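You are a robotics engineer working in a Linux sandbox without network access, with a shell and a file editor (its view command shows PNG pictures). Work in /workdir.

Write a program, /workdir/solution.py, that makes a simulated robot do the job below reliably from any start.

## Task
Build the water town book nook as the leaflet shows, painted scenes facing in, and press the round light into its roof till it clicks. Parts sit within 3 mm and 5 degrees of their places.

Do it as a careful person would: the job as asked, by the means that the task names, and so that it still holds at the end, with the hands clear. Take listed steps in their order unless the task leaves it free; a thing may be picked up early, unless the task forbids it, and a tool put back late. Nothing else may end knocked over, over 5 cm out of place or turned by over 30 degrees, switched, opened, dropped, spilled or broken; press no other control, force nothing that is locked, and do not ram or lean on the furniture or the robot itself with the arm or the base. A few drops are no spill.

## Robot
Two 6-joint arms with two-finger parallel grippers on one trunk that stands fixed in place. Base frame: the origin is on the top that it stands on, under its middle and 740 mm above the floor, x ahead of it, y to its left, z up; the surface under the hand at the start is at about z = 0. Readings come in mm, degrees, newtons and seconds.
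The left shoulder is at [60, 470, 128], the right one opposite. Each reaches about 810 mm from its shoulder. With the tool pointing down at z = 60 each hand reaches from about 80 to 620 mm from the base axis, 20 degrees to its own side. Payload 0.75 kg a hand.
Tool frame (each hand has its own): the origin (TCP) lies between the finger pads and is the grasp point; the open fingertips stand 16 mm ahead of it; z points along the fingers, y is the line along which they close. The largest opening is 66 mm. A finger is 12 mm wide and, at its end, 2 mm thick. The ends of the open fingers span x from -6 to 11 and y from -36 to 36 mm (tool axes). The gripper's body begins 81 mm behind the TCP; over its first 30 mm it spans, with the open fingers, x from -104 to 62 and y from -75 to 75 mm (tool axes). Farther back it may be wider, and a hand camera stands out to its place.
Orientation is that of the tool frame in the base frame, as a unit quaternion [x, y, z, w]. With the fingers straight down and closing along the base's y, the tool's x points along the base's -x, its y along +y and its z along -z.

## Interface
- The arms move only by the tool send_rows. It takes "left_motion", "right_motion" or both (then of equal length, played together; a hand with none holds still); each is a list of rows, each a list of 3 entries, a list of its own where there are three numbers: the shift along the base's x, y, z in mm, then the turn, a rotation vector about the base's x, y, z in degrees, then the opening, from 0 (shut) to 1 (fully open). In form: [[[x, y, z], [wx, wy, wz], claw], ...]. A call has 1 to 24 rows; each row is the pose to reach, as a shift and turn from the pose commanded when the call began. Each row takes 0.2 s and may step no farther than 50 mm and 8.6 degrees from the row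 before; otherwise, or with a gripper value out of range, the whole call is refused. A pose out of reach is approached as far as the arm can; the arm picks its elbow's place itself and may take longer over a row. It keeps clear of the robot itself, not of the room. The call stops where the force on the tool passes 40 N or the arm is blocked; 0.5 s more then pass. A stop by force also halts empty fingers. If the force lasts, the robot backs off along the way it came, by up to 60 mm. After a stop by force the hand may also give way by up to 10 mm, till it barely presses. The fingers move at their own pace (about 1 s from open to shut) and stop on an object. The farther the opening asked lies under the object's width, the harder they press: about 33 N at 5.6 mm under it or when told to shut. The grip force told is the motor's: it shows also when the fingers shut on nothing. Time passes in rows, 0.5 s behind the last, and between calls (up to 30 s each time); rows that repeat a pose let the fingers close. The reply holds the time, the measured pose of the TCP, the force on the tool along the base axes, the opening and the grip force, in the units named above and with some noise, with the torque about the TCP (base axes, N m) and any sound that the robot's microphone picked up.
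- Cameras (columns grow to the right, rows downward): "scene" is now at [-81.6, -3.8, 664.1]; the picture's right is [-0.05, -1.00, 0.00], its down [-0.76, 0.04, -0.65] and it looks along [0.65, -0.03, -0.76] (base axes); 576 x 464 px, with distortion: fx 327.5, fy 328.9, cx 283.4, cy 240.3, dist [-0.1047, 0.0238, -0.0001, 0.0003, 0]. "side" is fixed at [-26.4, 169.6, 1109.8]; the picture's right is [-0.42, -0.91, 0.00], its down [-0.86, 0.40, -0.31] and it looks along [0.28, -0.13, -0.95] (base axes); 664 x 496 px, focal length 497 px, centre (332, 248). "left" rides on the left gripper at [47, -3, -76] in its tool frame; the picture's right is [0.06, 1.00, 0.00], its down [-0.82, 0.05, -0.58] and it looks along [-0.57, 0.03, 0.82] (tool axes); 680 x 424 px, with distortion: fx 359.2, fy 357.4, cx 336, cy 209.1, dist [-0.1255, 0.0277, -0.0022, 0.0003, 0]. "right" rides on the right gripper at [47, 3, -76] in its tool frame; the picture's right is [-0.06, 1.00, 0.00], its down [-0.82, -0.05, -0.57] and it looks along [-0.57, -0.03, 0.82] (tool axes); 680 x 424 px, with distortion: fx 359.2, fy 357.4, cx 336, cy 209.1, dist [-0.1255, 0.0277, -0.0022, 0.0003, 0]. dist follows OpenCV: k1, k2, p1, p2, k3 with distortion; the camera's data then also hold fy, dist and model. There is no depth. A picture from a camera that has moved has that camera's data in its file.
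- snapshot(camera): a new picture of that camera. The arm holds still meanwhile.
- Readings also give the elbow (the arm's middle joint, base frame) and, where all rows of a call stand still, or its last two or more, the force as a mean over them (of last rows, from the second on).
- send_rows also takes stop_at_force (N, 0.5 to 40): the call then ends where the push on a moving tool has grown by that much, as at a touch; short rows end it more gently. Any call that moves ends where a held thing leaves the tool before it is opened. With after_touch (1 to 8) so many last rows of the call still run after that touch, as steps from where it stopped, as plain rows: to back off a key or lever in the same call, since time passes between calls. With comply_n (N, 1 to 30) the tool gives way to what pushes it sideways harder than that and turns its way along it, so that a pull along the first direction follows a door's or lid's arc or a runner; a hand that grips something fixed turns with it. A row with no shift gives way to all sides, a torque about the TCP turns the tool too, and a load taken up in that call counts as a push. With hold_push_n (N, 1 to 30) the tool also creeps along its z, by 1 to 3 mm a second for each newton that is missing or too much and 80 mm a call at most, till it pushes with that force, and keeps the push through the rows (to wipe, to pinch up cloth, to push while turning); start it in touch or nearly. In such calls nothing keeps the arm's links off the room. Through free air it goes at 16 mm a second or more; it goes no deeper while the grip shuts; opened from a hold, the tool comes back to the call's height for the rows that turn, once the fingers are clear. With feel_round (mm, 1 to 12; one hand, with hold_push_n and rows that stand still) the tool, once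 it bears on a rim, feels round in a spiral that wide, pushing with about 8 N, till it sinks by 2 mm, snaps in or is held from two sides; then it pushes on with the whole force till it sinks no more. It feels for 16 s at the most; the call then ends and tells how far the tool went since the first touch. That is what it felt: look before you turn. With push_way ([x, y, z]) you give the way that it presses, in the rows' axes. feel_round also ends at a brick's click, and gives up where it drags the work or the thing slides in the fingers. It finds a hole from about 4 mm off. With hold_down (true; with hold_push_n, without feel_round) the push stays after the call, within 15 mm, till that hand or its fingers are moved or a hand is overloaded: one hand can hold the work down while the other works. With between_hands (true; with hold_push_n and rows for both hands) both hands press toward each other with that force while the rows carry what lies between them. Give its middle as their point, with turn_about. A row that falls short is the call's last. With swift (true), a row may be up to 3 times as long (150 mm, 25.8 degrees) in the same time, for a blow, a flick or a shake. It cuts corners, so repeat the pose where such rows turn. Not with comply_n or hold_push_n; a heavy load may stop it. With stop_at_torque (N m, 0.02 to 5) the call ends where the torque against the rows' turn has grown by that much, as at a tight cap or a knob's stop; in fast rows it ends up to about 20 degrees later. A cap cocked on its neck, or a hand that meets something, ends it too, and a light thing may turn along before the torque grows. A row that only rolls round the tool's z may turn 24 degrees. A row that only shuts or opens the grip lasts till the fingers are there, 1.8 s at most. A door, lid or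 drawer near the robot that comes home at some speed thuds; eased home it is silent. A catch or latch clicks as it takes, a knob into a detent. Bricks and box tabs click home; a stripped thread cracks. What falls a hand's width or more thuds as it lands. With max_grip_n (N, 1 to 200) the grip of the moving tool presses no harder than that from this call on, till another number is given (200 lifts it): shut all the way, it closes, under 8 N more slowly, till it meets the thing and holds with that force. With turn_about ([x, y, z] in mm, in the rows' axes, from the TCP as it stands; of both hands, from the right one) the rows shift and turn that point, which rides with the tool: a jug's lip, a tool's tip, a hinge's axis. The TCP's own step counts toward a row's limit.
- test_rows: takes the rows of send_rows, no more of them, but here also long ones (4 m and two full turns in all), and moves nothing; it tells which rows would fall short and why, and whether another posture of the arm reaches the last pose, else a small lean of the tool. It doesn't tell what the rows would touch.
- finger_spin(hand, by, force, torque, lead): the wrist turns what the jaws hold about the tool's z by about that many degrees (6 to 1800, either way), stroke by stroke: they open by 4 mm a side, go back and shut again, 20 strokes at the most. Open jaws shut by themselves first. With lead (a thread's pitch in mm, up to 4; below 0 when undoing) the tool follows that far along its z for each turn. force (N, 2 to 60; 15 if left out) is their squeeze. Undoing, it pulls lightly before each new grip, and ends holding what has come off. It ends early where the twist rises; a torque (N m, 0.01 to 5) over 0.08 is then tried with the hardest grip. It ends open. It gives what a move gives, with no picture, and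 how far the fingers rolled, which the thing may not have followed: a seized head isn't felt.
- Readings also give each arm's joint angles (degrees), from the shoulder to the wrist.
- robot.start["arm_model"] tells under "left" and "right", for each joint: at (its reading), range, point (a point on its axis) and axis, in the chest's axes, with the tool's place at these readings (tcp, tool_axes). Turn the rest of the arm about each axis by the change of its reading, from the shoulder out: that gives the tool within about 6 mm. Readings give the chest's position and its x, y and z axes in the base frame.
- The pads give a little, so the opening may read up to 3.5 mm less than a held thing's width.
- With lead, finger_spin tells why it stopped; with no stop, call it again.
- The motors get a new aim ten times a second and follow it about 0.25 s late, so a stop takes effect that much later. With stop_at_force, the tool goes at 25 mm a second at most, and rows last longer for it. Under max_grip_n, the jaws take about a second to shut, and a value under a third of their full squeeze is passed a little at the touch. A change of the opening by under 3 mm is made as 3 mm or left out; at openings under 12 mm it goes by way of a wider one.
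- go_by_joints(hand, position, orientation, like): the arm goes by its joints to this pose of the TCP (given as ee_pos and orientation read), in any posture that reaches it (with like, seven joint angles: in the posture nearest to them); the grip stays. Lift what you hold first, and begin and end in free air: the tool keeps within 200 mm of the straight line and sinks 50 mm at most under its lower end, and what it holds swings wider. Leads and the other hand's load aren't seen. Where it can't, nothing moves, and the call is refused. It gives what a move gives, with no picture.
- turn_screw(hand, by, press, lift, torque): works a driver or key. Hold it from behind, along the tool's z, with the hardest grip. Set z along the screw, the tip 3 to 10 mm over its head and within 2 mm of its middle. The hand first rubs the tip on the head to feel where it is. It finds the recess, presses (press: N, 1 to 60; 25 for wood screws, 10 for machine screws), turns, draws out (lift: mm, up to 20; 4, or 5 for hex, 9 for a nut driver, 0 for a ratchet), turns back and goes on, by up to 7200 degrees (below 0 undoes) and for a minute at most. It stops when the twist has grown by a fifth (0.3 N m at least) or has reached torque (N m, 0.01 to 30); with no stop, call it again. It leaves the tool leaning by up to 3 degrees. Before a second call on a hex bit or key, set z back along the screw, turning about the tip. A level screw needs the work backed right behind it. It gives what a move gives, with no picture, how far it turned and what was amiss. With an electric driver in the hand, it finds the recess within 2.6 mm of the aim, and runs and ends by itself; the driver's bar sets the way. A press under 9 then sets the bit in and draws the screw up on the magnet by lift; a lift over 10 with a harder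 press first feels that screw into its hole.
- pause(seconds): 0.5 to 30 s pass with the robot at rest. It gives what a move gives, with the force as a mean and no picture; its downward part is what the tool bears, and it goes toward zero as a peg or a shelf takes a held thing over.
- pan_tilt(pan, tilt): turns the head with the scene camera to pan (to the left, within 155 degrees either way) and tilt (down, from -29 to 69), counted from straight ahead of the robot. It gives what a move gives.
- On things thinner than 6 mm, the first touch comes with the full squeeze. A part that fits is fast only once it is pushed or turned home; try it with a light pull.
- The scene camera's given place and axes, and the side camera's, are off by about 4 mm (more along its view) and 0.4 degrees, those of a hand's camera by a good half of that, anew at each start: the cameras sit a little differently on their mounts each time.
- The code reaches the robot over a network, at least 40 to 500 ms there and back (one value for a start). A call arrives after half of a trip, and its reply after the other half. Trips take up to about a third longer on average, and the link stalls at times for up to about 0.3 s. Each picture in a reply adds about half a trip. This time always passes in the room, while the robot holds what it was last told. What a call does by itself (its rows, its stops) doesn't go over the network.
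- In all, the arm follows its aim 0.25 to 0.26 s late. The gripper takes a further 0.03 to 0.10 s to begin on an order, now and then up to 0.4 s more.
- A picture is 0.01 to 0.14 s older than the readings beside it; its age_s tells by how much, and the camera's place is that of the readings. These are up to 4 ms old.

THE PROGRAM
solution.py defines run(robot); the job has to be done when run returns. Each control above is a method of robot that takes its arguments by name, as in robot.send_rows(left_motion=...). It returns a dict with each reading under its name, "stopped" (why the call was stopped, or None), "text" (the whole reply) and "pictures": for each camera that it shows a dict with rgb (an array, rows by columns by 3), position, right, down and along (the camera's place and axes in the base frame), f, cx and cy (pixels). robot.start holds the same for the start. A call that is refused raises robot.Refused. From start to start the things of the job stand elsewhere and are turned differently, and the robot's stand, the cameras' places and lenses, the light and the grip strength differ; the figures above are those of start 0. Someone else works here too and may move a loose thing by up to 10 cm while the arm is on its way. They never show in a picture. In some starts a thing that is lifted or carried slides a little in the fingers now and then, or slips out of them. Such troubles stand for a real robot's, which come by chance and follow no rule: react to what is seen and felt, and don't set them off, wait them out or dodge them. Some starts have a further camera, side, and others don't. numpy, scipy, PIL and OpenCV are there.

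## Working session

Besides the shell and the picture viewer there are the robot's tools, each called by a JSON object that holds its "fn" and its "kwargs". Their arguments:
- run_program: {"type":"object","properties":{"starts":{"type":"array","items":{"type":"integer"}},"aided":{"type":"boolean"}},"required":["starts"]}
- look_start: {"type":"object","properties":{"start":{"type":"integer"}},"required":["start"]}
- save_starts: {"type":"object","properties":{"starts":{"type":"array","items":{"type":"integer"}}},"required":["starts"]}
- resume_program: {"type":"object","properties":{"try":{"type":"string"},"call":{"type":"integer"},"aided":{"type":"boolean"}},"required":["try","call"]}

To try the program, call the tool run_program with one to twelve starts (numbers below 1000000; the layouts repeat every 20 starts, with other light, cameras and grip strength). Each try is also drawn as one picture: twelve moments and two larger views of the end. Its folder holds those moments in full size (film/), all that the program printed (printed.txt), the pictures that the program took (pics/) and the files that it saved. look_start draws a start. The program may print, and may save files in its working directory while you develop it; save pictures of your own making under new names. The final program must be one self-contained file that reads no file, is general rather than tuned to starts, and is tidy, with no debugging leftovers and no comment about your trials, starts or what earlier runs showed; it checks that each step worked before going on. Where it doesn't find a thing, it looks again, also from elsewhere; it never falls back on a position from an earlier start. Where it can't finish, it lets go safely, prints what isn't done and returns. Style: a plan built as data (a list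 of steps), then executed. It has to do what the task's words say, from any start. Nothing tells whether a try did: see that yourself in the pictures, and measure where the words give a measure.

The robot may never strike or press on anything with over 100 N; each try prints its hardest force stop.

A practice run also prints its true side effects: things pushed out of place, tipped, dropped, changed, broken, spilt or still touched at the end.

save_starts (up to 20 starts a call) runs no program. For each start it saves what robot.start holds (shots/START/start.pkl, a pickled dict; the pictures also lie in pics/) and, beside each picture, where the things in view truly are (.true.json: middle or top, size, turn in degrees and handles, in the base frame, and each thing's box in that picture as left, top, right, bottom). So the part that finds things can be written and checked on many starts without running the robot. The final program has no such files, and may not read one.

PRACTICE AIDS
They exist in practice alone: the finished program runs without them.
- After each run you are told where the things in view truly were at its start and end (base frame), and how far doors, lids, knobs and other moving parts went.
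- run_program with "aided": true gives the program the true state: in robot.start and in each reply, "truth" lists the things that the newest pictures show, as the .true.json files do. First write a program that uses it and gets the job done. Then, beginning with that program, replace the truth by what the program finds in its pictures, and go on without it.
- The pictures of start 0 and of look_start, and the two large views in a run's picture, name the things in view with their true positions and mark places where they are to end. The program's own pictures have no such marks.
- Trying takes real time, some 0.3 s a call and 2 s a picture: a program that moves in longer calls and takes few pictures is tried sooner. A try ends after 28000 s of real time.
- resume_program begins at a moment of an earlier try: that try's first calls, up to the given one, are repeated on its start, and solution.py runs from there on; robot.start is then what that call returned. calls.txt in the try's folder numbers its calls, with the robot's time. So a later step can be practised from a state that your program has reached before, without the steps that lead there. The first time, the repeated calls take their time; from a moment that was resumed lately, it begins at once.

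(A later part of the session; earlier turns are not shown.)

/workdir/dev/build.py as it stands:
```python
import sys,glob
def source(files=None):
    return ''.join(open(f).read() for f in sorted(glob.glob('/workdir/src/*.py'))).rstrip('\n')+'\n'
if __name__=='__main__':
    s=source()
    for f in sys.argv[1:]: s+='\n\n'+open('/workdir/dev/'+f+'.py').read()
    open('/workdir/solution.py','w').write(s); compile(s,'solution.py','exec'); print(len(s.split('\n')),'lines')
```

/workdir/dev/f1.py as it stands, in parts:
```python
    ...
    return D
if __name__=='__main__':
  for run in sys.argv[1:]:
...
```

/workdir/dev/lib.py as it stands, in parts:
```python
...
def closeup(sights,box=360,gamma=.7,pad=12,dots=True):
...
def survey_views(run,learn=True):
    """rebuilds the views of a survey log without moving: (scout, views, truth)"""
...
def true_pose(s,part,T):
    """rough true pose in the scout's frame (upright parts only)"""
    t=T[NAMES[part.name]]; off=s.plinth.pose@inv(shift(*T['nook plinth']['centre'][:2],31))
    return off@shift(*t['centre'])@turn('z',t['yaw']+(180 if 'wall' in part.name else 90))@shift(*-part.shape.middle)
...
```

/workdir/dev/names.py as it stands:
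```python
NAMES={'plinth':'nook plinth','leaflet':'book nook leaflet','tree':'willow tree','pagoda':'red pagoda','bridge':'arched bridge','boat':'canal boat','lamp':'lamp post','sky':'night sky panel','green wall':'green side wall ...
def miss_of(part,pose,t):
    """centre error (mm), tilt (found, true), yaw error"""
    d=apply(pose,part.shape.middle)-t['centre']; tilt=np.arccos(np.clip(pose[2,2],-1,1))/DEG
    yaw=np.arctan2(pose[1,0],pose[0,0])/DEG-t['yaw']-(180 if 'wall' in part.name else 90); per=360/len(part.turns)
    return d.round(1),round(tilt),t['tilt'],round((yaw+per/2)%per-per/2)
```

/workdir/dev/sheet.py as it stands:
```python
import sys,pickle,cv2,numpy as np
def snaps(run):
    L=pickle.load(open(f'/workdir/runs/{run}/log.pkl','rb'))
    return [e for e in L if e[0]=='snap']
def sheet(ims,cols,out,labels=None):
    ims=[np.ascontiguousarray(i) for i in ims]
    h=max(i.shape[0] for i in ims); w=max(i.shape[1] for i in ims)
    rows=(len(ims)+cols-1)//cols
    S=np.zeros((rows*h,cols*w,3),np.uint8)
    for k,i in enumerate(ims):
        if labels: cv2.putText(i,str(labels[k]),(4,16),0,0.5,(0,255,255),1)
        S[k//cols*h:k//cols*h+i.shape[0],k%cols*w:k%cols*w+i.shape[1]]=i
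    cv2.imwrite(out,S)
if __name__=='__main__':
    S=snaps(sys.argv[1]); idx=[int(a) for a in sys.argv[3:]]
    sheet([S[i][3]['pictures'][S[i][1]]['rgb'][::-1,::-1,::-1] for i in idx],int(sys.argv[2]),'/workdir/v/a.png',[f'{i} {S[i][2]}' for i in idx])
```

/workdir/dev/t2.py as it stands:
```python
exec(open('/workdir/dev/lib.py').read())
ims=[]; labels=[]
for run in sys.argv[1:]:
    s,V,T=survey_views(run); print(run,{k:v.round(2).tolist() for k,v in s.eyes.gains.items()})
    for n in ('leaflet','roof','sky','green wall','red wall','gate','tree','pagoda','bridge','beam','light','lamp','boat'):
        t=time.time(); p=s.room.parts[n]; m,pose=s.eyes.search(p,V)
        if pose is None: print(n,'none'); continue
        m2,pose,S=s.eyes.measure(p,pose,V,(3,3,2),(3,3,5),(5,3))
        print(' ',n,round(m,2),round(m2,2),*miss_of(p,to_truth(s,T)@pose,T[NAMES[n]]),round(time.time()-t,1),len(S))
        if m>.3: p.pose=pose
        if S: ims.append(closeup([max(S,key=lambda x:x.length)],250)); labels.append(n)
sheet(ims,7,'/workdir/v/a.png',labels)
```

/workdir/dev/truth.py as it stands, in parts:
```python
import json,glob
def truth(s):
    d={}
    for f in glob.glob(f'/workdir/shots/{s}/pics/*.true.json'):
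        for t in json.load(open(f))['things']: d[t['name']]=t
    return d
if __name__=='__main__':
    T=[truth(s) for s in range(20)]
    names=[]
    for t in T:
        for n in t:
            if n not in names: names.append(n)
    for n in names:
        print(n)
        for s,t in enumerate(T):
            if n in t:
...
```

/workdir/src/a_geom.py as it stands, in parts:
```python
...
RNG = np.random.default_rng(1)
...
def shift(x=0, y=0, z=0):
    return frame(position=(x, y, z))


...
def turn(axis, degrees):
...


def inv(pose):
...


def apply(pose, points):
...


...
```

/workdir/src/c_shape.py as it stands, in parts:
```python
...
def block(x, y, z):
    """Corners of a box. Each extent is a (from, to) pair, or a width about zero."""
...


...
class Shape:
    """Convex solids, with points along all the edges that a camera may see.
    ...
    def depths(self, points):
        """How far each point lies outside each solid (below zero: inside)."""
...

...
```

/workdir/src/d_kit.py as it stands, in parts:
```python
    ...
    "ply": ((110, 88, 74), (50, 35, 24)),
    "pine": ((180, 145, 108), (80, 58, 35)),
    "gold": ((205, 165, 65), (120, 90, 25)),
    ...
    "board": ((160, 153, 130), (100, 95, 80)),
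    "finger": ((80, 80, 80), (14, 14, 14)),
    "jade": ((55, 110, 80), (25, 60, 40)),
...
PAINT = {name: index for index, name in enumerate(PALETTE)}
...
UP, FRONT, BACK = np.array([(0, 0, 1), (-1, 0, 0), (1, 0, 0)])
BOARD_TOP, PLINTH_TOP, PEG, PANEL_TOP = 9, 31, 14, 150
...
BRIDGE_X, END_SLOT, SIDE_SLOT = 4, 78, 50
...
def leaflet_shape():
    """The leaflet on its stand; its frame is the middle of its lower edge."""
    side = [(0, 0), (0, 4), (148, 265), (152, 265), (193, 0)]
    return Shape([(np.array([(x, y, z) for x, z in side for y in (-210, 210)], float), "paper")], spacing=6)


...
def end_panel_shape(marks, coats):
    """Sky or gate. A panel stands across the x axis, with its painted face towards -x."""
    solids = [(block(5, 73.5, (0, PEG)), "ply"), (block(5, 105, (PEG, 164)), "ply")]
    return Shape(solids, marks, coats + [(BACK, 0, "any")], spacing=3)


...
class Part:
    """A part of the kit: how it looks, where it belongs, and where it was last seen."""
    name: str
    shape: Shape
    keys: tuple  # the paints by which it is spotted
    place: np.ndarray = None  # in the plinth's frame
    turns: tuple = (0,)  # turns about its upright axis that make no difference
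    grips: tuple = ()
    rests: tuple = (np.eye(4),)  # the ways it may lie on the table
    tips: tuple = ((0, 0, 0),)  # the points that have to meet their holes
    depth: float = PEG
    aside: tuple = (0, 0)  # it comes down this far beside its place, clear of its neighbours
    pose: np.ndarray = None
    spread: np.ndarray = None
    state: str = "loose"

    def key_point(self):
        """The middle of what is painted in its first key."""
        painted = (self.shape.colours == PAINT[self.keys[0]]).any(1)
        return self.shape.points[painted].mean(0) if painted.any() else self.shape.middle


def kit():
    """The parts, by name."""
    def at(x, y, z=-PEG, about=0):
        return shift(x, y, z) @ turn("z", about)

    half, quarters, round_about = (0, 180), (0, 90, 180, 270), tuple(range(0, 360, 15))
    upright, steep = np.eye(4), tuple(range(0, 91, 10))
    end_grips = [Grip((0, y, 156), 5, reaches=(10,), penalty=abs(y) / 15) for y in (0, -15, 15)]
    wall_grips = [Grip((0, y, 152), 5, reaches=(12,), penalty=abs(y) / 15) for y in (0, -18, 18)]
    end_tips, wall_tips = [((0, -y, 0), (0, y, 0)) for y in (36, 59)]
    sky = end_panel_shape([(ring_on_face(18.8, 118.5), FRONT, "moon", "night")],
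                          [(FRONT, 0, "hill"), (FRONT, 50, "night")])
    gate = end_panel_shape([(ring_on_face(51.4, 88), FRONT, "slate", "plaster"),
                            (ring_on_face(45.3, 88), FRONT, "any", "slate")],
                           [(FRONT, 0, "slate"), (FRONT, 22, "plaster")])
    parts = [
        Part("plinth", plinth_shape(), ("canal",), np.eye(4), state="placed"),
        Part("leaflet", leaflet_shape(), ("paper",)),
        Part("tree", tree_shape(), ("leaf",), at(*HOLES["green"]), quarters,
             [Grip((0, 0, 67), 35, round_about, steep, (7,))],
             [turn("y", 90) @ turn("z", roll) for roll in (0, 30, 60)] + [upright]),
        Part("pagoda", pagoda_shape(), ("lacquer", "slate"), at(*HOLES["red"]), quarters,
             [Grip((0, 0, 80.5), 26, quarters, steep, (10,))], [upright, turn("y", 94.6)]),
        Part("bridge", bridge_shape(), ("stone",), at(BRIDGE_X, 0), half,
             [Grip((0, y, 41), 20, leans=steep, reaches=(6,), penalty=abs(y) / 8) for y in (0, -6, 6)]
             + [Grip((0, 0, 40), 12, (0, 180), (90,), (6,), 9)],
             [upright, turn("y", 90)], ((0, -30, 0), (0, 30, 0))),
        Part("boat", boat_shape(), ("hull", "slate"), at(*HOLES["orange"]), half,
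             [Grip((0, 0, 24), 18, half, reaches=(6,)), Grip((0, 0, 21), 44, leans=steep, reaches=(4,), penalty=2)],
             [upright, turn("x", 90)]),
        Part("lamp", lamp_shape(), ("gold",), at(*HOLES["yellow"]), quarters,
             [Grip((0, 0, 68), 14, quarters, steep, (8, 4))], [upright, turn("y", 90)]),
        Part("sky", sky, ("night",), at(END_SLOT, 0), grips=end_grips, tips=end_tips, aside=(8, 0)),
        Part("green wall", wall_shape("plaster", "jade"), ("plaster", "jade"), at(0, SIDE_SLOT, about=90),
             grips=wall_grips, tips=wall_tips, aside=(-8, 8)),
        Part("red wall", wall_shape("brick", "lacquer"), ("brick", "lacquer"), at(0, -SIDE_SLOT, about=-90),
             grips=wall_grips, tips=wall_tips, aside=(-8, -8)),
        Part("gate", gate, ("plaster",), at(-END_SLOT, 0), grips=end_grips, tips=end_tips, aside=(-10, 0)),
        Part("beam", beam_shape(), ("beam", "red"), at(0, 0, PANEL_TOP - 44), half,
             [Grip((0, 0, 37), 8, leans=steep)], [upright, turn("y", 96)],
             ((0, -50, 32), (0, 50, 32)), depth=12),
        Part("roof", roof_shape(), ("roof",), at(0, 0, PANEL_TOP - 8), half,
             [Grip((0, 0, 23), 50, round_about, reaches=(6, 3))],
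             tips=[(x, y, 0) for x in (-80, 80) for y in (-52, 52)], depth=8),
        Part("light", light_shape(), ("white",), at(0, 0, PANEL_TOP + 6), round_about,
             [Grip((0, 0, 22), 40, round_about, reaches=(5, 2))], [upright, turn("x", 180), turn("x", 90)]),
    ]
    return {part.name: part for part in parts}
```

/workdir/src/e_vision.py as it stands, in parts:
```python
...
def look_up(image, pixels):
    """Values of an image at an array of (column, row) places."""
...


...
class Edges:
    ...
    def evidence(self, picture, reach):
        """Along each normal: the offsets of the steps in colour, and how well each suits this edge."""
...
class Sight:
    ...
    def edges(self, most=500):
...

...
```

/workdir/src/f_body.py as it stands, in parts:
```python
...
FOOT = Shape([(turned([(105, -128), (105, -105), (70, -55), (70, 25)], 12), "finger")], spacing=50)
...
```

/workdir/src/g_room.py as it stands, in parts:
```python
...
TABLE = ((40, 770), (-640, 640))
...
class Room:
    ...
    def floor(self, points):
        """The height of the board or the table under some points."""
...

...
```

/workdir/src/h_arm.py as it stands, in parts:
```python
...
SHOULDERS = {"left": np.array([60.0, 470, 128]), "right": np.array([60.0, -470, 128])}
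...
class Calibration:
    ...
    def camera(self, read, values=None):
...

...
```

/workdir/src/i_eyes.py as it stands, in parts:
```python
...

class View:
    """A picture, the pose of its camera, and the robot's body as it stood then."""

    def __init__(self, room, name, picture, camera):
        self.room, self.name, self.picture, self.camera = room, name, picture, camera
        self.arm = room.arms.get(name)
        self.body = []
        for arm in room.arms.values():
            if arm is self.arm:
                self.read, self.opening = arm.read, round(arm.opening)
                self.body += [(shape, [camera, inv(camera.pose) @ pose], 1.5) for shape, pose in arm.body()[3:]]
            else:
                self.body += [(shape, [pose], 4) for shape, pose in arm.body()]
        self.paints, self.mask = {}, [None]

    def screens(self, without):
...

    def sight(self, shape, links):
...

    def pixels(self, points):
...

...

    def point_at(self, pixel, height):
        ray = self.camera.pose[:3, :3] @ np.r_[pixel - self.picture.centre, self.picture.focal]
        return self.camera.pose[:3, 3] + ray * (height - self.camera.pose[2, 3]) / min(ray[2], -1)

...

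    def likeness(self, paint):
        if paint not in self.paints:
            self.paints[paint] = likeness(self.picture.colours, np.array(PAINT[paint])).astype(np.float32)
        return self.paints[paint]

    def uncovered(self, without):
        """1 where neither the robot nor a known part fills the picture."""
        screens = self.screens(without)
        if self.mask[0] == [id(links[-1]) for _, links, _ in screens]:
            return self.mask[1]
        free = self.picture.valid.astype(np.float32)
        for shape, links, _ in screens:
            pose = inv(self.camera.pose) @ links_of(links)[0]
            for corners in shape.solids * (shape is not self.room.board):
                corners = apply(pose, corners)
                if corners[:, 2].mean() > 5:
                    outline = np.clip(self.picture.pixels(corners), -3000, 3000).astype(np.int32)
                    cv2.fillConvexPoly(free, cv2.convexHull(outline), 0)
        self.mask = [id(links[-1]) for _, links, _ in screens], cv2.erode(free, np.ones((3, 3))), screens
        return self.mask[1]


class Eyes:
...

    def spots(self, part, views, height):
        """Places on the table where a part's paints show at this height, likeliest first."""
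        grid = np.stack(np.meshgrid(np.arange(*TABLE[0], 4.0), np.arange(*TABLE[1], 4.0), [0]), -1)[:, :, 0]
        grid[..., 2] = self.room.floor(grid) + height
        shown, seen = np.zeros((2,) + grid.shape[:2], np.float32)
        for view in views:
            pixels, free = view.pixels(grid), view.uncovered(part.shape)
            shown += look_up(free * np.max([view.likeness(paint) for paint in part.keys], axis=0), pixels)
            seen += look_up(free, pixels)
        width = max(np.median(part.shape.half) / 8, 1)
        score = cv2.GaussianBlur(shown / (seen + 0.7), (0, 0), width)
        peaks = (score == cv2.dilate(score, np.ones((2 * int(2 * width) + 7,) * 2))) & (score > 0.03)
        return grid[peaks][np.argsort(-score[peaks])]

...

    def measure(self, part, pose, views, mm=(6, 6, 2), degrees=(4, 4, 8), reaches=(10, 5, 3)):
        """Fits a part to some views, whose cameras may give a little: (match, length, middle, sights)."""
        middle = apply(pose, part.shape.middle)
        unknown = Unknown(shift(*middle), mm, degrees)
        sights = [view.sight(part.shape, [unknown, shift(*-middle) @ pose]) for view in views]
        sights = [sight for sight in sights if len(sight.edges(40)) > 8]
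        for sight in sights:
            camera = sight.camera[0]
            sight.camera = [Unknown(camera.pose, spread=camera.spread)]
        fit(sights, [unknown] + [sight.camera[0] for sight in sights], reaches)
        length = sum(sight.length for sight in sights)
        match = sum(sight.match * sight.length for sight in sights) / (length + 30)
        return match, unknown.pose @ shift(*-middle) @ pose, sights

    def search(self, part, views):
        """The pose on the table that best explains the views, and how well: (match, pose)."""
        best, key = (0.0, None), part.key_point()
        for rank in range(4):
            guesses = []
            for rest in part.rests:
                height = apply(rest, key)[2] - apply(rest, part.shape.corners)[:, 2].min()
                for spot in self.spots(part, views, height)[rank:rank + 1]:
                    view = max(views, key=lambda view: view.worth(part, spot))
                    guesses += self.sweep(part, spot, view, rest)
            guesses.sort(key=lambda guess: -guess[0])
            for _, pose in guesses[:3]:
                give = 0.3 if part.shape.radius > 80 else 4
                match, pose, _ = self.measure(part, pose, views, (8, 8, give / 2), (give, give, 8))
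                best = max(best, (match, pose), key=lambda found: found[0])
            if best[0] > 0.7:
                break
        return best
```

View /workdir/v/a.png

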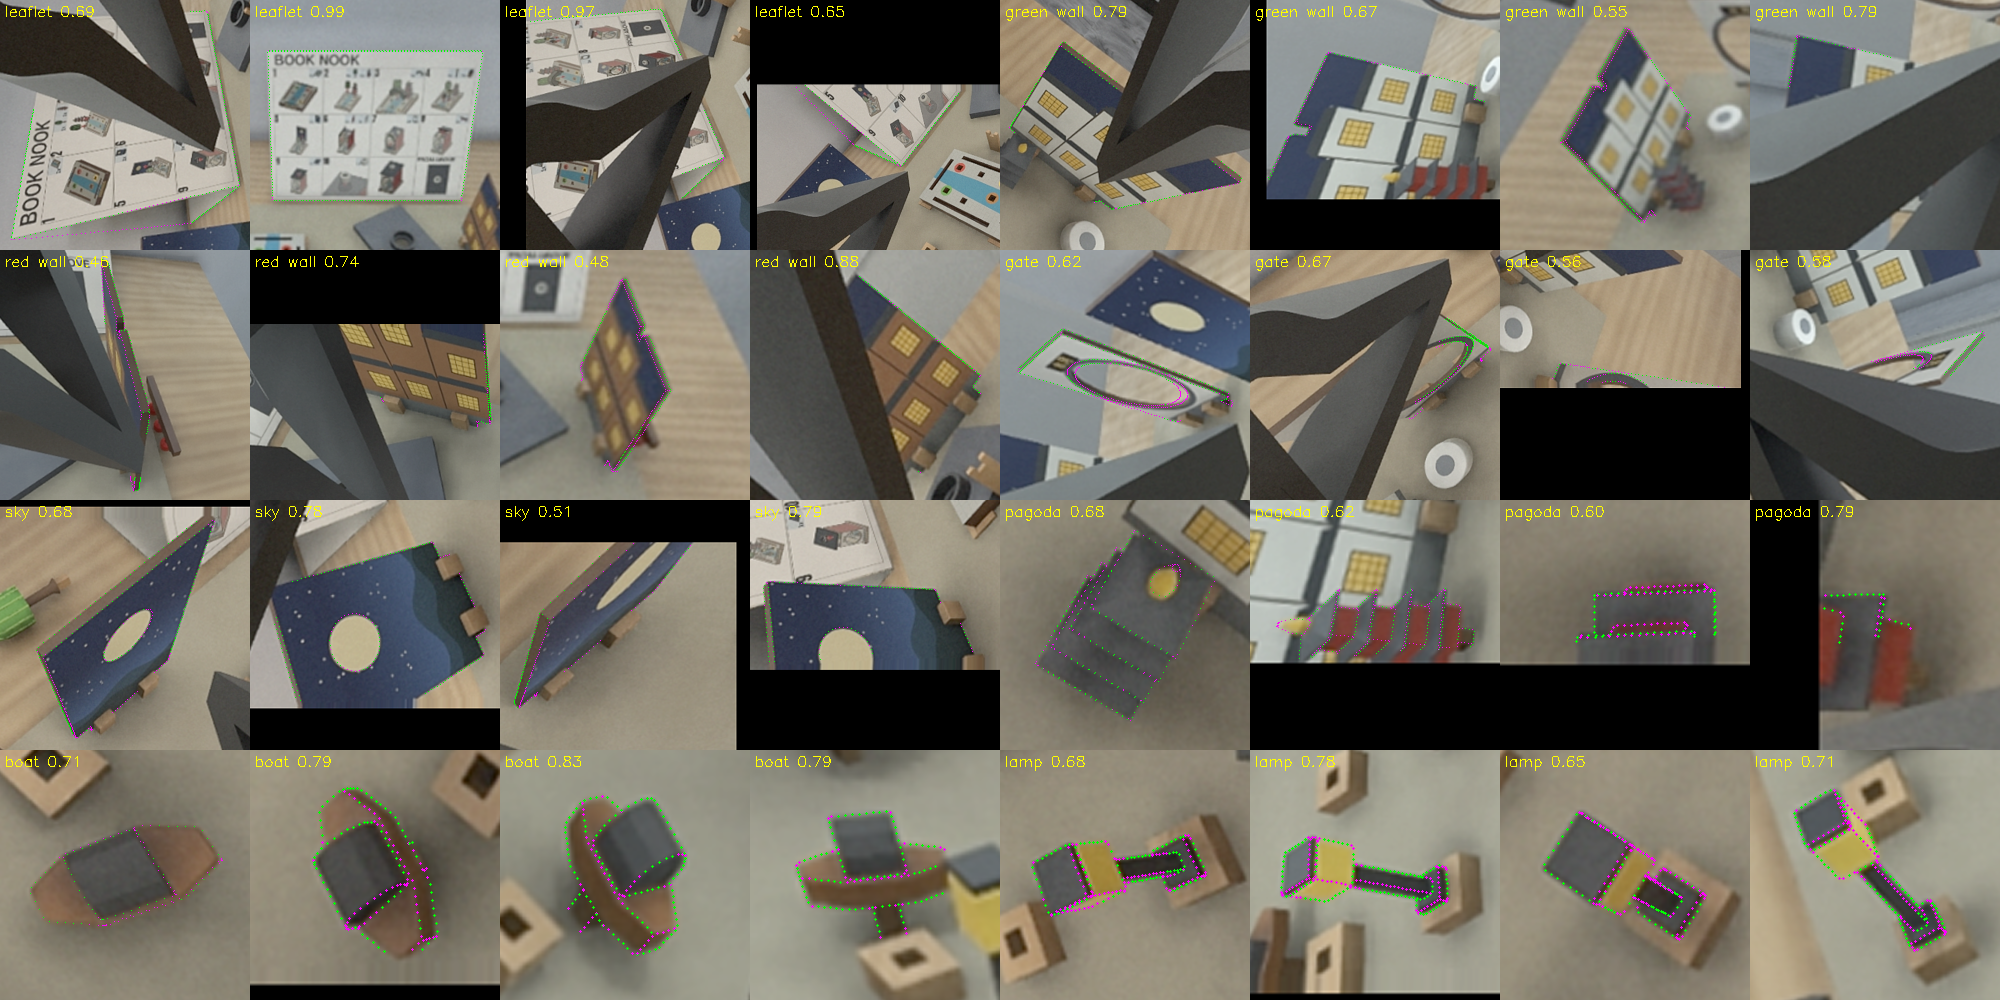

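```bash
cd /workdir && cat > /tmp/t.py <<'E'
exec(open('/workdir/dev/lib.py').read())
for run in sys.argv[1:]:
    s,V,T=survey_views(run)
    for n,p in s.room.parts.items():
        if n!='plinth': p.pose=true_pose(s,p,T)
    grid=np.stack(np.meshgrid(np.arange(*TABLE[0],8.),np.arange(*TABLE[1],8.),[0]),-1)[:,:,0]; grid[...,2]=s.room.floor(grid)
    out={}
    for v in V:
        px=v.pixels(grid); free=look_up(v.uncovered(None),px)>.99; c=look_up(v.picture.rgb,px)*s.eyes.gains[v.name]
        row=[]
        for m in (grid[...,2]>0,grid[...,2]==0):
            row+=list(np.median(c[m&free],0)) if (m&free).sum()>100 else [np.nan]*3
        out.setdefault(v.name,[]).append(row)
    for k,r in out.items():
        r=np.array(r); b=r[:,:3]; print(run,k,'board',np.nanmedian(b,0).round(),'table',np.nanmedian(r[:,3:],0).round(),'G',b[:,1].round(),'R/B',(b[:,0]/b[:,2]).round(2))
E
python /tmp/t.py 007_start{0,1,2,3,4,5}
```

```text
007_start0 scene board [144. 136. 118.] table [155. 133. 109.] G [136.] R/B [1.22]
007_start0 left board [143. 137. 119.] table [164. 142. 112.] G [139. 119. 121. 136. 139. 137. 137. 137. 135. 137.] R/B [1.21 1.21 1.21 1.21 1.22 1.22 1.21 1.21 1.21 1.2 ]
007_start0 right board [139. 132. 114.] table [162. 138. 106.] G [134. 127. 133. 133. 147. 135. 124. 131. 132. 127.] R/B [1.22 1.23 1.24 1.22 1.22 1.22 1.23 1.21 1.21 1.21]
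007_start1 scene board [142. 135. 118.] table [152. 129. 108.] G [135.] R/B [1.2]
007_start1 left board [149. 142. 123.] table [175. 152. 122.] G [161. 124. 148. 149. 155. 136. 144. 128. 140. 125.] R/B [1.21 1.22 1.21 1.22 1.21 1.21 1.2  1.21 1.21 1.21]
007_start1 right board [143. 136. 118.] table [164. 143. 115.] G [140. 131. 134. 148. 131. 140. 137. 137. 128. 127.] R/B [1.21 1.22 1.21 1.21 1.22 1.22 1.21 1.22 1.21 1.21]
007_start2 scene board [143. 136. 117.] table [151. 131. 107.] G [136.] R/B [1.23]
007_start2 left board [142. 134. 118.] table [172. 145. 116.] G [133. 117. 144. 133. 169. 131. 135. 138. 144. 128.] R/B [1.21 1.21 1.21 1.22 1.21 1.21 1.21 1.2  1.19 1.19]
007_start2 right board [132. 125. 109.] table [154. 130. 105.] G [124. 125. 134. 129. 124. 138. 110. 125. 127. 122.] R/B [1.22 1.22 1.21 1.22 1.23 1.21 1.19 1.21 1.18 1.2 ]
007_start3 scene board [143. 136. 118.] table [158. 134. 111.] G [136.] R/B [1.22]
007_start3 left board [130. 123. 107.] table [156. 134. 107.] G [125. 120. 132. 128. 129. 135. 111. 121. 104. 116.] R/B [1.22 1.22 1.22 1.21 1.2  1.21 1.21 1.22 1.21 1.21]
007_start3 right board [148. 140. 121.] table [167. 142. 113.] G [140. 142. 153. 140. 129. 138. 132. 133. 139. 155.] R/B [1.23 1.22 1.23 1.22 1.22 1.22 1.23 1.23 1.22 1.22]
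007_start4 scene board [143. 135. 118.] table [154. 132. 107.] G [135.] R/B [1.21]
007_start4 left board [142. 134. 117.] table [165. 139. 112.] G [138. 137. 133. 131. 135. 135. 141. 132. 128. 120.] R/B [1.23 1.22 1.22 1.23 1.23 1.22 1.22 1.23 1.21 1.22]
007_start4 right board [143. 136. 118.] table [160. 138. 107.] G [137. 124. 136. 138. 139. 136. 130. 136. 127.  nan] R/B [1.23 1.23 1.23 1.23 1.22 1.22 1.22 1.21 1.22  nan]
007_start5 scene board [143. 135. 116.] table [160. 136. 110.] G [135.] R/B [1.23]
007_start5 left board [148. 140. 120.] table [182. 155. 124.] G [136. 138. 163. 142. 156. 139. 136. 145. 141. 137.] R/B [1.23 1.24 1.23 1.24 1.23 1.23 1.23 1.22 1.24 1.21]
007_start5 right board [158. 148. 129.] table [193. 163. 128.] G [160. 148. 158. 138. 133. 147. 171. 148. 132. 150.] R/B [1.24 1.24 1.24 1.25 1.23 1.23 1.23 1.22 1.23 1.22]
```

```bash
cd /workdir && cat > dev/t4.py <<'E'
exec(open('/workdir/dev/lib.py').read())
acc={}; names=list(PAINT)
def gather(n,S):
    for x in S:
        e=x.edges(1500)
        if not len(e): continue
        o,st=e.evidence(x.picture,3)
        near=(x.picture.focal/e.points[:,2]>1.1)
        c=(look_up(x.picture.colours,(e.pixels-2*e.normals)[:,None])+look_up(x.picture.colours,(e.pixels-3*e.normals)[:,None]))[:,0]*255/2
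        for k in set(e.inside[near]): acc.setdefault((names[k],n),[]).append(c[near&(e.inside==k)])
def report():
    for k in sorted(acc):
        c=np.vstack(acc[k]); b=c.sum(1); o=np.argsort(b); N=len(o)
        if N<60 or k[0]=='any': continue
        q=[np.median(c[o[int(a*N):int(z*N)]],0).round().astype(int).tolist() for a,z in((.05,.2),(.4,.6),(.75,.92))]
        print(k,N,q,'like',np.percentile(likeness(c/255,np.array(PAINT[k[0]])),[25,50]))
if __name__=='__main__':
  for run in sys.argv[1:]:
    s,V,T=survey_views(run)
    for n,p in s.room.parts.items():
        if n!='plinth' and T[NAMES[n]]['tilt']<30: p.pose=true_pose(s,p,T)
    for n,p in s.room.parts.items():
        if n=='tree': m,p.pose=s.eyes.search(p,V)
        if p.pose is None: continue
        m2,pose,S=s.eyes.measure(p,p.pose,V,(3,3,2),(3,3,5),(5,3))
        if m2>.45: gather(n,S)
  report()
E
python dev/t4.py 007_start{0,1,2,3,4,5}
```

```text
('bark', 'tree') 736 [[56, 46, 34], [74, 59, 46], [91, 74, 58]] like [0.75 0.93]
('beam', 'beam') 3631 [[62, 43, 32], [89, 70, 60], [98, 78, 68]] like [0.81 0.91]
('brick', 'red wall') 643 [[68, 50, 37], [89, 63, 43], [103, 74, 53]] like [0.52 0.83]
('dark', 'plinth') 7614 [[27, 19, 14], [42, 32, 26], [53, 42, 36]] like [0.27 0.56]
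('gold', 'lamp') 1560 [[62, 62, 61], [145, 117, 56], [173, 142, 60]] like [0.   0.17]
('gold', 'pagoda') 922 [[113, 97, 49], [160, 130, 60], [180, 152, 87]] like [0.05 0.29]
('green', 'plinth') 288 [[100, 153, 80], [110, 167, 88], [115, 174, 92]] like [0.61 0.68]
('grey', 'light') 695 [[102, 107, 114], [124, 129, 135], [148, 153, 161]] like [0.93 0.97]
('hill', 'sky') 579 [[23, 29, 29], [34, 41, 42], [42, 53, 64]] like [0.18 0.42]
('hull', 'boat') 1764 [[59, 49, 41], [97, 71, 53], [128, 94, 72]] like [0.38 0.77]
('lacquer', 'pagoda') 1022 [[68, 29, 25], [65, 45, 44], [72, 68, 69]] like [0.   0.01]
('lacquer', 'red wall') 72 [[74, 54, 45], [92, 57, 51], [135, 78, 72]] like [0.01 0.02]
('leaf', 'tree') 1653 [[58, 87, 42], [86, 125, 62], [110, 157, 80]] like [0.46 0.67]
('moon', 'sky') 416 [[153, 146, 125], [185, 173, 139], [193, 181, 145]] like [0.79 0.91]
('night', 'green wall') 221 [[29, 32, 48], [34, 38, 54], [52, 53, 63]] like [0.06 0.19]
('night', 'red wall') 214 [[28, 32, 46], [34, 37, 52], [51, 51, 55]] like [0.07 0.17]
('night', 'sky') 1234 [[29, 33, 53], [39, 46, 65], [50, 63, 89]] like [0.39 0.57]
('orange', 'plinth') 447 [[158, 114, 78], [167, 121, 84], [175, 126, 88]] like [0.74 0.84]
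('paper', 'leaflet') 545 [[150, 145, 139], [190, 184, 176], [214, 208, 200]] like [0.86 0.88]
('paving', 'plinth') 4522 [[147, 152, 157], [176, 176, 170], [184, 184, 178]] like [0.98 1.  ]
('pine', 'tree') 352 [[104, 82, 58], [143, 114, 84], [171, 138, 102]] like [0.83 0.94]
('plaster', 'gate') 848 [[102, 99, 96], [155, 149, 141], [184, 179, 170]] like [0.87 0.92]
('plaster', 'green wall') 571 [[90, 90, 85], [149, 148, 140], [175, 172, 163]] like [0.94 0.97]
('ply', 'gate') 609 [[74, 61, 51], [94, 77, 65], [105, 86, 73]] like [0.74 0.88]
('ply', 'green wall') 768 [[64, 52, 43], [75, 60, 51], [83, 66, 57]] like [0.67 0.81]
('ply', 'red wall') 775 [[61, 49, 42], [75, 60, 51], [82, 66, 55]] like [0.68 0.78]
('ply', 'sky') 787 [[56, 45, 36], [90, 74, 63], [97, 80, 69]] like [0.66 0.83]
('red', 'beam') 1014 [[99, 32, 26], [127, 42, 37], [153, 51, 45]] like [0.49 0.81]
('red', 'plinth') 359 [[172, 69, 60], [194, 79, 67], [202, 85, 73]] like [0.5  0.62]
('ring', 'roof') 1676 [[35, 38, 41], [66, 68, 71], [90, 90, 94]] like [0.92 0.97]
('roof', 'roof') 2619 [[68, 71, 76], [84, 87, 93], [97, 99, 106]] like [0.9  0.94]
('slate', 'boat') 1277 [[40, 36, 34], [54, 51, 49], [67, 65, 63]] like [0.47 0.71]
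('slate', 'gate') 1176 [[57, 56, 56], [71, 71, 75], [102, 92, 86]] like [0.18 0.82]
('slate', 'green wall') 340 [[56, 57, 54], [83, 83, 76], [152, 144, 115]] like [0.15 0.64]
('slate', 'lamp') 3886 [[35, 33, 31], [59, 58, 53], [73, 72, 71]] like [0.45 0.81]
('slate', 'pagoda') 8773 [[46, 48, 49], [64, 65, 68], [77, 78, 80]] like [0.92 0.97]
('slate', 'red wall') 229 [[51, 52, 48], [62, 61, 57], [85, 70, 59]] like [0.13 0.56]
('stone', 'bridge') 5386 [[93, 91, 84], [136, 138, 134], [154, 156, 151]] like [0.94 0.98]
('white', 'light') 1753 [[107, 105, 97], [194, 195, 193], [234, 233, 232]] like [0.84 0.97]
('yellow', 'plinth') 414 [[239, 209, 100], [256, 222, 105], [271, 234, 110]] like [0.74 0.82]
```

```bash
cd /workdir && python - <<'E'
import re
s=open('/workdir/src/d_kit.py').read()
new={'leaf':((112,160,80),(40,68,26)),'night':((52,65,98),(26,30,48)),'gold':((205,168,62),(135,108,42)),'white':((235,235,232),(95,93,86)),
'paper':((215,209,200),(135,130,124)),'plaster':((184,180,171),(95,93,88)),'green':((115,174,90),(75,115,58)),'red':((200,76,66),(100,30,26)),
'yellow':((255,225,105),(165,143,65)),'dark':((75,58,48),(22,16,12)),'hill':((40,55,62),(20,27,28)),'brick':((135,95,68),(68,48,35)),
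'hull':((140,102,78),(62,44,28)),'ply':((108,88,74),(48,37,28)),'board':((160,152,132),(95,90,77))}
for k,v in new.items(): s,n=re.subn(rf'    "{k}": \(\(.*\n',f'    "{k}": {v},\n',s); assert n==1,k
s=s.replace('    "finger": ((','    "table": ((185, 160, 128), (112, 94, 72)),\n    "finger": ((')
s=s[:s.index('\n    def key_point(self):')]+s[s.index('\n\ndef kit():'):]
s=s.replace('keys: tuple  # the paints by which it is spotted','keys: tuple  # its main paints')
for a,b in [('("canal",), np.eye(4)','("canal", "paving"), np.eye(4)'),('("leaf",), at','("leaf", "bark"), at'),('("gold",), at','("gold", "slate"), at'),
 ('sky, ("night",)','sky, ("night", "hill", "moon")'),('("plaster", "jade"), at','("plaster", "night", "gold", "jade"), at'),('("brick", "lacquer"), at','("brick", "night", "gold", "lacquer"), at'),
 ('gate, ("plaster",)','gate, ("plaster", "slate")'),('("white",), at','("white", "grey"), at')]:
    assert a in s,a; s=s.replace(a,b)
open('/workdir/src/d_kit.py','w').write(s)

s=open('/workdir/src/i_eyes.py').read()
a=s.index('    def spots(self'); b=s.index('    def measure(self')
s=s[:a]+'''    def guesses(self, part, views):
        """Poses on the table in which a part would fill its paints in all the views, likeliest first."""
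        grid = np.stack(np.meshgrid(np.arange(*TABLE[0], CELL), np.arange(*TABLE[1], CELL), [0.0]), -1)[:, :, 0]
        grid[..., 2] = self.room.floor(grid)
        maps = [view.uncovered(part.shape)[..., None] * np.dstack(np.broadcast_arrays(view.painted(part.keys), 1))
                for view in views]
        rim = int(part.shape.radius / CELL) + 5

        @functools.cache
        def layer(height):
            shown, seen = sum(look_up(image.astype(np.float32), view.pixels(grid + height * UP))
                              for view, image in zip(views, maps)).transpose(2, 0, 1)
            return np.pad((shown + 0.2) / (seen + 1), rim, constant_values=0.2)

        def filled(points):
            cells = np.rint(points[:, :2] / CELL).astype(int) + rim
            return sum(layer(z)[y:y + grid.shape[0], x:x + grid.shape[1]]
                       for (x, y), z in zip(cells, points[:, 2])) / len(points)

        found = []
        for rest in part.rests:
            rest = shift(*-apply(rest, part.shape.middle) * (1, 1, 0)) @ rest
            rest = shift(z=-apply(rest, part.shape.corners)[:, 2].min()) @ rest
            inner, outer = probes(part.shape, rest)
            period = 360 / max(len(part.turns), 2) if abs(rest[2, 2]) > 0.9 else 360
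            abouts = np.arange(0, period, 6 if part.shape.radius > 80 else 15)
            scores = np.array([filled(apply(turn("z", about), inner)) - 0.7 * filled(apply(turn("z", about), outer))
                               for about in abouts])
            best, size = scores.max(0), 2 * int(part.shape.radius / 16) + 7
            rows, columns = np.nonzero(best == cv2.dilate(best, np.ones((size, size))))
            for k in np.argsort(-best[rows, columns])[:5]:
                cell = rows[k], columns[k]
                pose = shift(*grid[cell]) @ turn("z", abouts[scores[:, rows[k], columns[k]].argmax()]) @ rest
                found.append((best[cell], pose))
        return sorted(found, key=lambda guess: -guess[0])

'''+s[b:s.index('    def search(self')]+'''    def search(self, part, views):
        """The pose on the table that best explains the views, and how well: (match, pose)."""
        best, give = (-np.inf, 0.0, None), 0.3 if part.shape.radius > 80 else 5
        guesses = self.guesses(part, views)
        for score, guess in guesses[:6]:
            if best[1] > 0.6 and score < 0.85 * guesses[0][0]:
                break
            middle = shift(*apply(guess, part.shape.middle))
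            for about in (0, 180) if len(part.turns) == 1 else (0,):
                pose = middle @ turn("z", about) @ inv(middle) @ guess
                match, pose, sights = self.measure(part, pose, views, (6, 6, give / 2), (give, give, 8), (12, 6, 3))
                worth = sum((sight.match - 0.35) * sight.length for sight in sights)
                best = max(best, (worth, match, pose), key=lambda found: found[0])
        return best[1:]
'''
a=s.index('    def point_at('); b=s.index('    def uncovered(')
s=s[:a]+'''    def likeness(self, paint):
        if paint not in self.paints:
            self.paints[paint] = likeness(self.picture.colours, np.array(PAINT[paint])).astype(np.float16)
        return self.paints[paint]

    def painted(self, paints):
        """From 0 to 1: does each pixel show one of these paints rather than the table or the board?"""
        like = np.max([self.likeness(paint) for paint in paints], axis=0).astype(np.float32)
        return like / (like + np.maximum(self.likeness("table"), self.likeness("board")) + 0.1)

'''+s[b:]
s=s.replace('''

class View:''','''CELL = 4


def probes(shape, pose):
    """Points in a shape that stands at this pose, and points close around it, on a few levels."""
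    corners = apply(pose, shape.corners)
    low, high = corners.min(0), corners.max(0)
    points = RNG.uniform(low - 14, high + 14, (12000, 3))
    points[:, 2] = RNG.choice(np.linspace(low[2], high[2], 13)[1::2].round(), len(points))
    outside = shape.depths(apply(inv(pose), points)).min(1)
    return points[outside < -0.5][:70], points[(outside > 7) & (outside < 14)][:70]


class View:''')
s=s.replace('''        self.body = []
''','''        self.body = [(FOOT, [shift(*shoulder)], 0) for shoulder in SHOULDERS.values()]
''')
a=s.index("        screens = self.screens(without)\n        if self.mask"); b=s.index("        free = self.picture.valid")
s=s[:a]+s[b:]
s=s.replace("for shape, links, _ in screens:","for shape, links, _ in self.screens(without):")
s=s.replace('''        self.mask = [id(links[-1]) for _, links, _ in screens], cv2.erode(free, np.ones((3, 3))), screens
        return self.mask[1]
''','''        return cv2.erode(free, np.ones((3, 3)))
''').replace("self.paints, self.mask = {}, [None]","self.paints = {}")
open('/workdir/src/i_eyes.py','w').write(s)
E
python dev/t2.py 007_start0 007_start4
```

```text
007_start0 {'scene': [1.25, 1.23, 1.24], 'left': [1.1, 1.05, 1.03], 'right': [1.23, 1.15, 1.11]}
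  leaflet 0.05 0.05 [ 78.4 739.3  -1.8] 1 0 175 4.4 5
  roof 0.83 0.83 [ 0.1 -0.3 -0.7] 0 0 0 1.6 12
  sky 0.88 0.88 [ 0.1 -0.2 -0. ] 0 0 -180 3.3 15
  green wall 0.23 0.23 [ -52.5 -992.7  -10.1] 3 0 -179 3.4 5
  red wall 0.78 0.79 [-0.  -0.4 -0.5] 0 0 0 2.1 8
  gate 0.44 0.44 [  77.5 -895.8   -9.4] 0 0 90 2.1 4
  tree 0.67 0.67 [ 0.3 -0.4  0.8] 89 91 0 4.1 14
  pagoda 0.67 0.67 [-0.1  0.   1.1] 0 0 0 1.4 12
  bridge 0.78 0.78 [ 0.1 -0.2 -0.4] 9 9 0 1.7 13
  beam 0.81 0.81 [ 0.2 -0.1 -0.7] 0 0 0 2.7 14
  light 0.39 0.4 [ 191.2 -439.4   -4.1] 103 21 2 3.0 12
  lamp 0.67 0.67 [ 0.  -0.1  0.1] 0 0 0 1.1 12
  boat 0.68 0.68 [ 0.1  0.4 -1.3] 1 0 0 1.9 7
007_start4 {'scene': [1.16, 1.12, 1.13], 'left': [1.11, 1.13, 1.2], 'right': [1.08, 1.02, 1.03]}
  leaflet 0.24 0.18 [ 49.9 -23.4  -2.8] 1 0 2 4.5 15
  roof 0.83 0.83 [ 0.2 -0.1 -0.4] 0 0 -1 1.8 12
  sky 0.89 0.89 [-0.1  0.   0.1] 0 0 180 3.1 16
  green wall 0.08 0.08 [  414.7 -1014.6    -9.8] 0 0 -107 3.8 4
  red wall 0.68 0.68 [ 0.5 -0.7 -0.4] 0 0 0 2.5 9
  gate 0.2 0.17 [-226.8  290.3   -9.3] 1 0 -89 2.5 3
  tree 0.62 0.62 [ 0.1 -0.1  1.1] 89 91 -7 3.2 9
  pagoda 0.57 0.56 [0.1 0.8 0.5] 1 0 0 2.4 8
  bridge 0.83 0.83 [ 0.4  0.  -0.7] 9 9 0 2.6 13
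  beam 0.52 0.53 [-8.5 -1.4  1. ] 5 0 1 3.5 3
  light 0.9 0.9 [ 0.3  0.9 -0.6] 1 0 -6 3.2 7
  lamp 0.68 0.68 [ 0.  -0.1  0.1] 0 0 0 1.4 12
  boat 0.76 0.76 [-0.  -0.1 -0.6] 1 0 0 2.2 10
```

```bash
cd /workdir && cat > /tmp/t.py <<'E'
exec(open('/workdir/dev/lib.py').read())
ims=[]; labels=[]; cand={}
for run in sys.argv[1:]:
    s,V,T=survey_views(run)
    for n in ('sky','gate','green wall','red wall'):
        p=s.room.parts[n]; pose=true_pose(s,p,T)
        for v in V[1:]:
            eye=apply(inv(pose),v.camera.pose[:3,3]); S=v.sight(p.shape,[pose]); e=S.edges()
            if eye[0]>10 and len(e)>40: cand.setdefault(n,[]).append((e.weight.sum()*eye[0]/np.linalg.norm(eye-(0,0,80)),closeup([S],300,dots=False)))
    if run==sys.argv[1]:
        for n in ('leaflet','green wall','gate'):
            p=s.room.parts[n]; pose=true_pose(s,p,T)
            print(n,[(round(float(sc),2),(apply(g,p.shape.middle)-apply(pose,p.shape.middle)).round()[:2].tolist()) for sc,g in s.eyes.guesses(p,V)])
        P=[cv2.resize(np.dstack([255*v.painted(s.room.parts['gate'].keys)]*3).astype(np.uint8),(450,300)) for v in (V[0],V[3])]+[cv2.resize(V[3].picture.rgb[:,:,::-1],(450,300))]
for n,c in cand.items():
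    for w,im in sorted(c,key=lambda x:-x[0])[:2]: ims.append(im); labels.append(n)
sheet(ims,len(ims),'/workdir/v/a.png',labels); a=cv2.imread('/workdir/v/a.png'); sheet([a,np.hstack(P)],1,'/workdir/v/a.png')
E
python /tmp/t.py 007_start{0,1,2,3,4,5}
```

```text
leaflet [(0.25, [-28.0, 11.0]), (0.24, [60.0, -61.0]), (0.23, [64.0, -189.0]), (0.2, [72.0, 739.0]), (0.2, [-16.0, 791.0])]
green wall [(0.3, [343.0, -983.0]), (0.29, [115.0, -231.0]), (0.28, [119.0, -271.0]), (0.28, [415.0, -143.0]), (0.27, [415.0, -367.0])]
gate [(0.29, [78.0, -883.0]), (0.28, [230.0, -883.0]), (0.28, [290.0, -299.0]), (0.28, [190.0, -883.0]), (0.28, [142.0, -883.0])]Traceback (most recent call last):
  File "/tmp/t.py", line 4, in <module>
    s,V,T=survey_views(run)
          ~~~~~~~~~~~~^^^^^
  File "<string>", line 69, in survey_views
  File "<string>", line 1257, in orient
TypeError: 'NoneType' object is not subscriptable
```

```bash
cd /workdir && python - <<'E'
s=open('/workdir/src/d_kit.py').read()
s=s.replace('''("canal", "paving"), np.eye(4), state="placed"),''','''("canal",), np.eye(4), state="placed",
             sign=Shape([(block(176, (-15, 19), (-4, 0)), "canal")])),''')
s=s.replace('''    pose: np.ndarray = None
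''','''    sign: Shape = None  # the piece of it that has its main paints, if not all of it
    pose: np.ndarray = None
''')
s=s.replace('''    side = [(0, 0), (0, 4), (148, 265), (152, 265), (193, 0)]
''','''    side = [(0, 0), (0, 4), (148, 265), (152, 265), (193, 0)]
''')
open('/workdir/src/d_kit.py','w').write(s)
s=open('/workdir/src/i_eyes.py').read()
s=s.replace("inner, outer = probes(part.shape, rest)","inner, outer = probes(part.sign or part.shape, rest)")
s=s.replace('''        return like / (like + np.maximum(self.likeness("table"), self.likeness("board")) + 0.1)
''','''        ground = np.maximum(self.likeness("table"), self.likeness("board")).astype(np.float32)
        return like**4 / (like**4 + ground**4 + 0.004)
''')
open('/workdir/src/i_eyes.py','w').write(s)
E
python /tmp/t.py 007_start{0,1,2,3,4,5}
```

```text
leaflet [(0.35, [-14.0, 77.0]), (0.34, [-34.0, -23.0]), (0.32, [66.0, -191.0]), (0.3, [-10.0, 789.0]), (0.3, [78.0, 737.0])]
green wall [(0.45, [348.0, -981.0]), (0.42, [420.0, 43.0]), (0.42, [420.0, -349.0]), (0.41, [348.0, 287.0]), (0.41, [420.0, -917.0])]
gate [(0.43, [243.0, -885.0]), (0.43, [295.0, 339.0]), (0.42, [295.0, 111.0]), (0.42, [87.0, -885.0]), (0.42, [295.0, -205.0])]
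```

View /workdir/v/a.png

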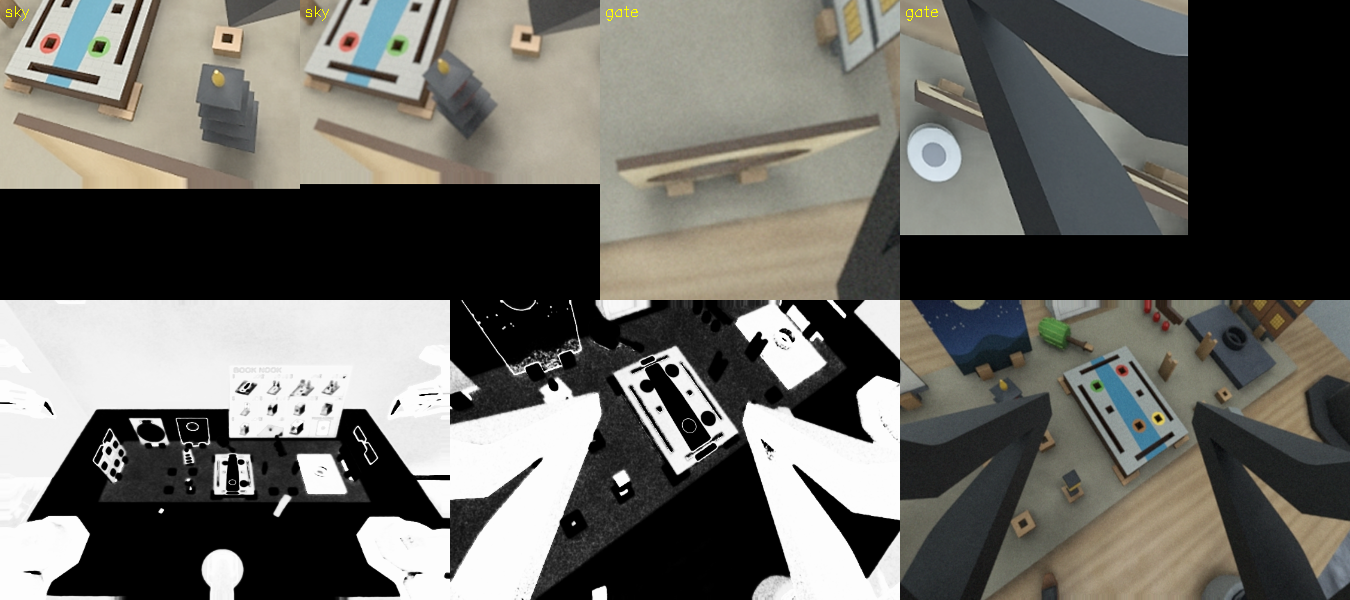

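```bash
cd /workdir && python - <<'E'
s=open('/workdir/src/d_kit.py').read()
s=s.replace('''    "pine": ((''','''    "birch": ((205, 180, 132), (112, 94, 64)),
    "pine": ((''')
s=s.replace('''coats + [(BACK, 0, "any")]''','''coats + [(BACK, 0, "birch")]''')
s=s.replace('''tips=end_tips, aside=(-10, 0)),''','''tips=end_tips, aside=(-10, 0),
             sign=Shape([(block(5, 105, (PEG, 45)), "plaster"), (block(5, 105, (132, 164)), "plaster")])),''')
s=s.replace('''Part("gate", gate, ("plaster", "slate"), at(-END_SLOT, 0), grips=end_grips, tips''','''Part("gate", gate, ("plaster", "slate"), at(-END_SLOT, 0), grips=end_grips,
             tips''')
open('/workdir/src/d_kit.py','w').write(s)
s=open('/workdir/src/i_eyes.py').read()
s=s.replace("np.pad((shown + 0.2) / (seen + 1), rim, constant_values=0.2)",'np.pad((shown + 0.15) / (seen + 0.6), rim, "edge")')
s=s.replace("filled(apply(turn(\"z\", about), inner)) - 0.7 * filled","filled(apply(turn(\"z\", about), inner)) - filled")
open('/workdir/src/i_eyes.py','w').write(s)
E
sed -i "s/        print(' ',n,round(m,2)/        d=miss_of(p,to_truth(s,T)@pose,T[NAMES[n]]); bad=np.abs(d[0]).max()>3 or abs(d[1]-d[2])>5 or (abs(d[3])>5 and n not in('tree','light'))\n        if not bad: print('  ',n[:6],round(m,2),end='')\n        else: print('\\\\n BAD',n,round(m,2)/" dev/t2.py && python dev/t2.py 007_start{0,1,2,3,4,5}
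```

```text
007_start0 {'scene': [1.25, 1.23, 1.24], 'left': [1.1, 1.05, 1.03], 'right': [1.23, 1.15, 1.11]}

 BAD leaflet 0.02 0.02 [-417.5 -397.6   -0.8] 0 0 -17 4.2 6
   roof 0.83   sky 0.74
 BAD green wall 0.16 0.16 [-203.6 -938.4   -9.1] 1 0 78 4.6 4
   red wa 0.78   gate 0.71   tree 0.67   pagoda 0.67   bridge 0.78   beam 0.81
 BAD light 0.36 0.37 [ 191.3 -440.    -0.6] 167 21 -6 3.8 12
   lamp 0.67   boat 0.68007_start1 {'scene': [1.27, 1.2, 1.17], 'left': [1.26, 1.18, 1.14], 'right': [1.08, 1.06, 1.07]}

 BAD leaflet 0.27 0.25 [-60.6 -14.2   0.8] 1 0 -1 4.2 14
   roof 0.82   sky 0.79
 BAD green wall 0.33 0.35 [  10.3 -769.6   -0.4] 0 0 0 4.6 11

 BAD red wall 0.12 0.12 [ 148.6 1060.8   -9.3] 1 0 98 3.6 6
   gate 0.6   tree 0.7   pagoda 0.54   bridge 0.76   beam 0.82   light 0.9   lamp 0.68   boat 0.65007_start2 {'scene': [1.38, 1.29, 1.25], 'left': [1.25, 1.14, 1.08], 'right': [1.05, 0.95, 0.93]}
   leafle 0.85   roof 0.84   sky 0.76   green  0.84   red wa 0.83   gate 0.64   tree 0.66   pagoda 0.63   bridge 0.8   beam 0.83   light 0.83   lamp 0.71   boat 0.69007_start3 {'scene': [1.33, 1.25, 1.23], 'left': [0.9, 0.91, 0.92], 'right': [1.18, 1.11, 1.09]}

 BAD leaflet 0.11 0.12 [-299.5  849.9    0.2] 3 0 -65 4.5 7
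   roof 0.79   sky 0.73   green  0.76   red wa 0.82   gate 0.6   tree 0.65   pagoda 0.6   bridge 0.72   beam 0.85   light 0.83   lamp 0.64   boat 0.7007_start4 {'scene': [1.18, 1.14, 1.15], 'left': [1.11, 1.13, 1.2], 'right': [1.08, 1.02, 1.03]}

 BAD leaflet 0.02 0.02 [-470.  -510.8    0.1] 0 0 -180 4.5 6
   roof 0.83   sky 0.79   green  0.8   red wa 0.7   gate 0.62   tree 0.62   pagoda 0.57   bridge 0.83
 BAD beam 0.52 0.53 [-7.6 -1.2  1.4] 5 0 1 3.2 3
   light 0.9   lamp 0.68   boat 0.75007_start5 {'scene': [0.95, 0.94, 0.96], 'left': [1.05, 1.05, 1.07], 'right': [1.14, 1.12, 1.1]}

 BAD leaflet 0.42 0.44 [-12.   -3.8  -6. ] 1 0 0 3.5 13

 BAD roof 0.36 0.37 [-27.7 -28.1  -0.6] 0 0 90 2.1 14
   sky 0.79
 BAD green wall 0.46 0.46 [9.1 0.1 0.2] 1 0 0 3.6 5
   red wa 0.81   gate 0.67   tree 0.67   pagoda 0.66   bridge 0.72   beam 0.83   light 0.87   lamp 0.61   boat 0.64
```

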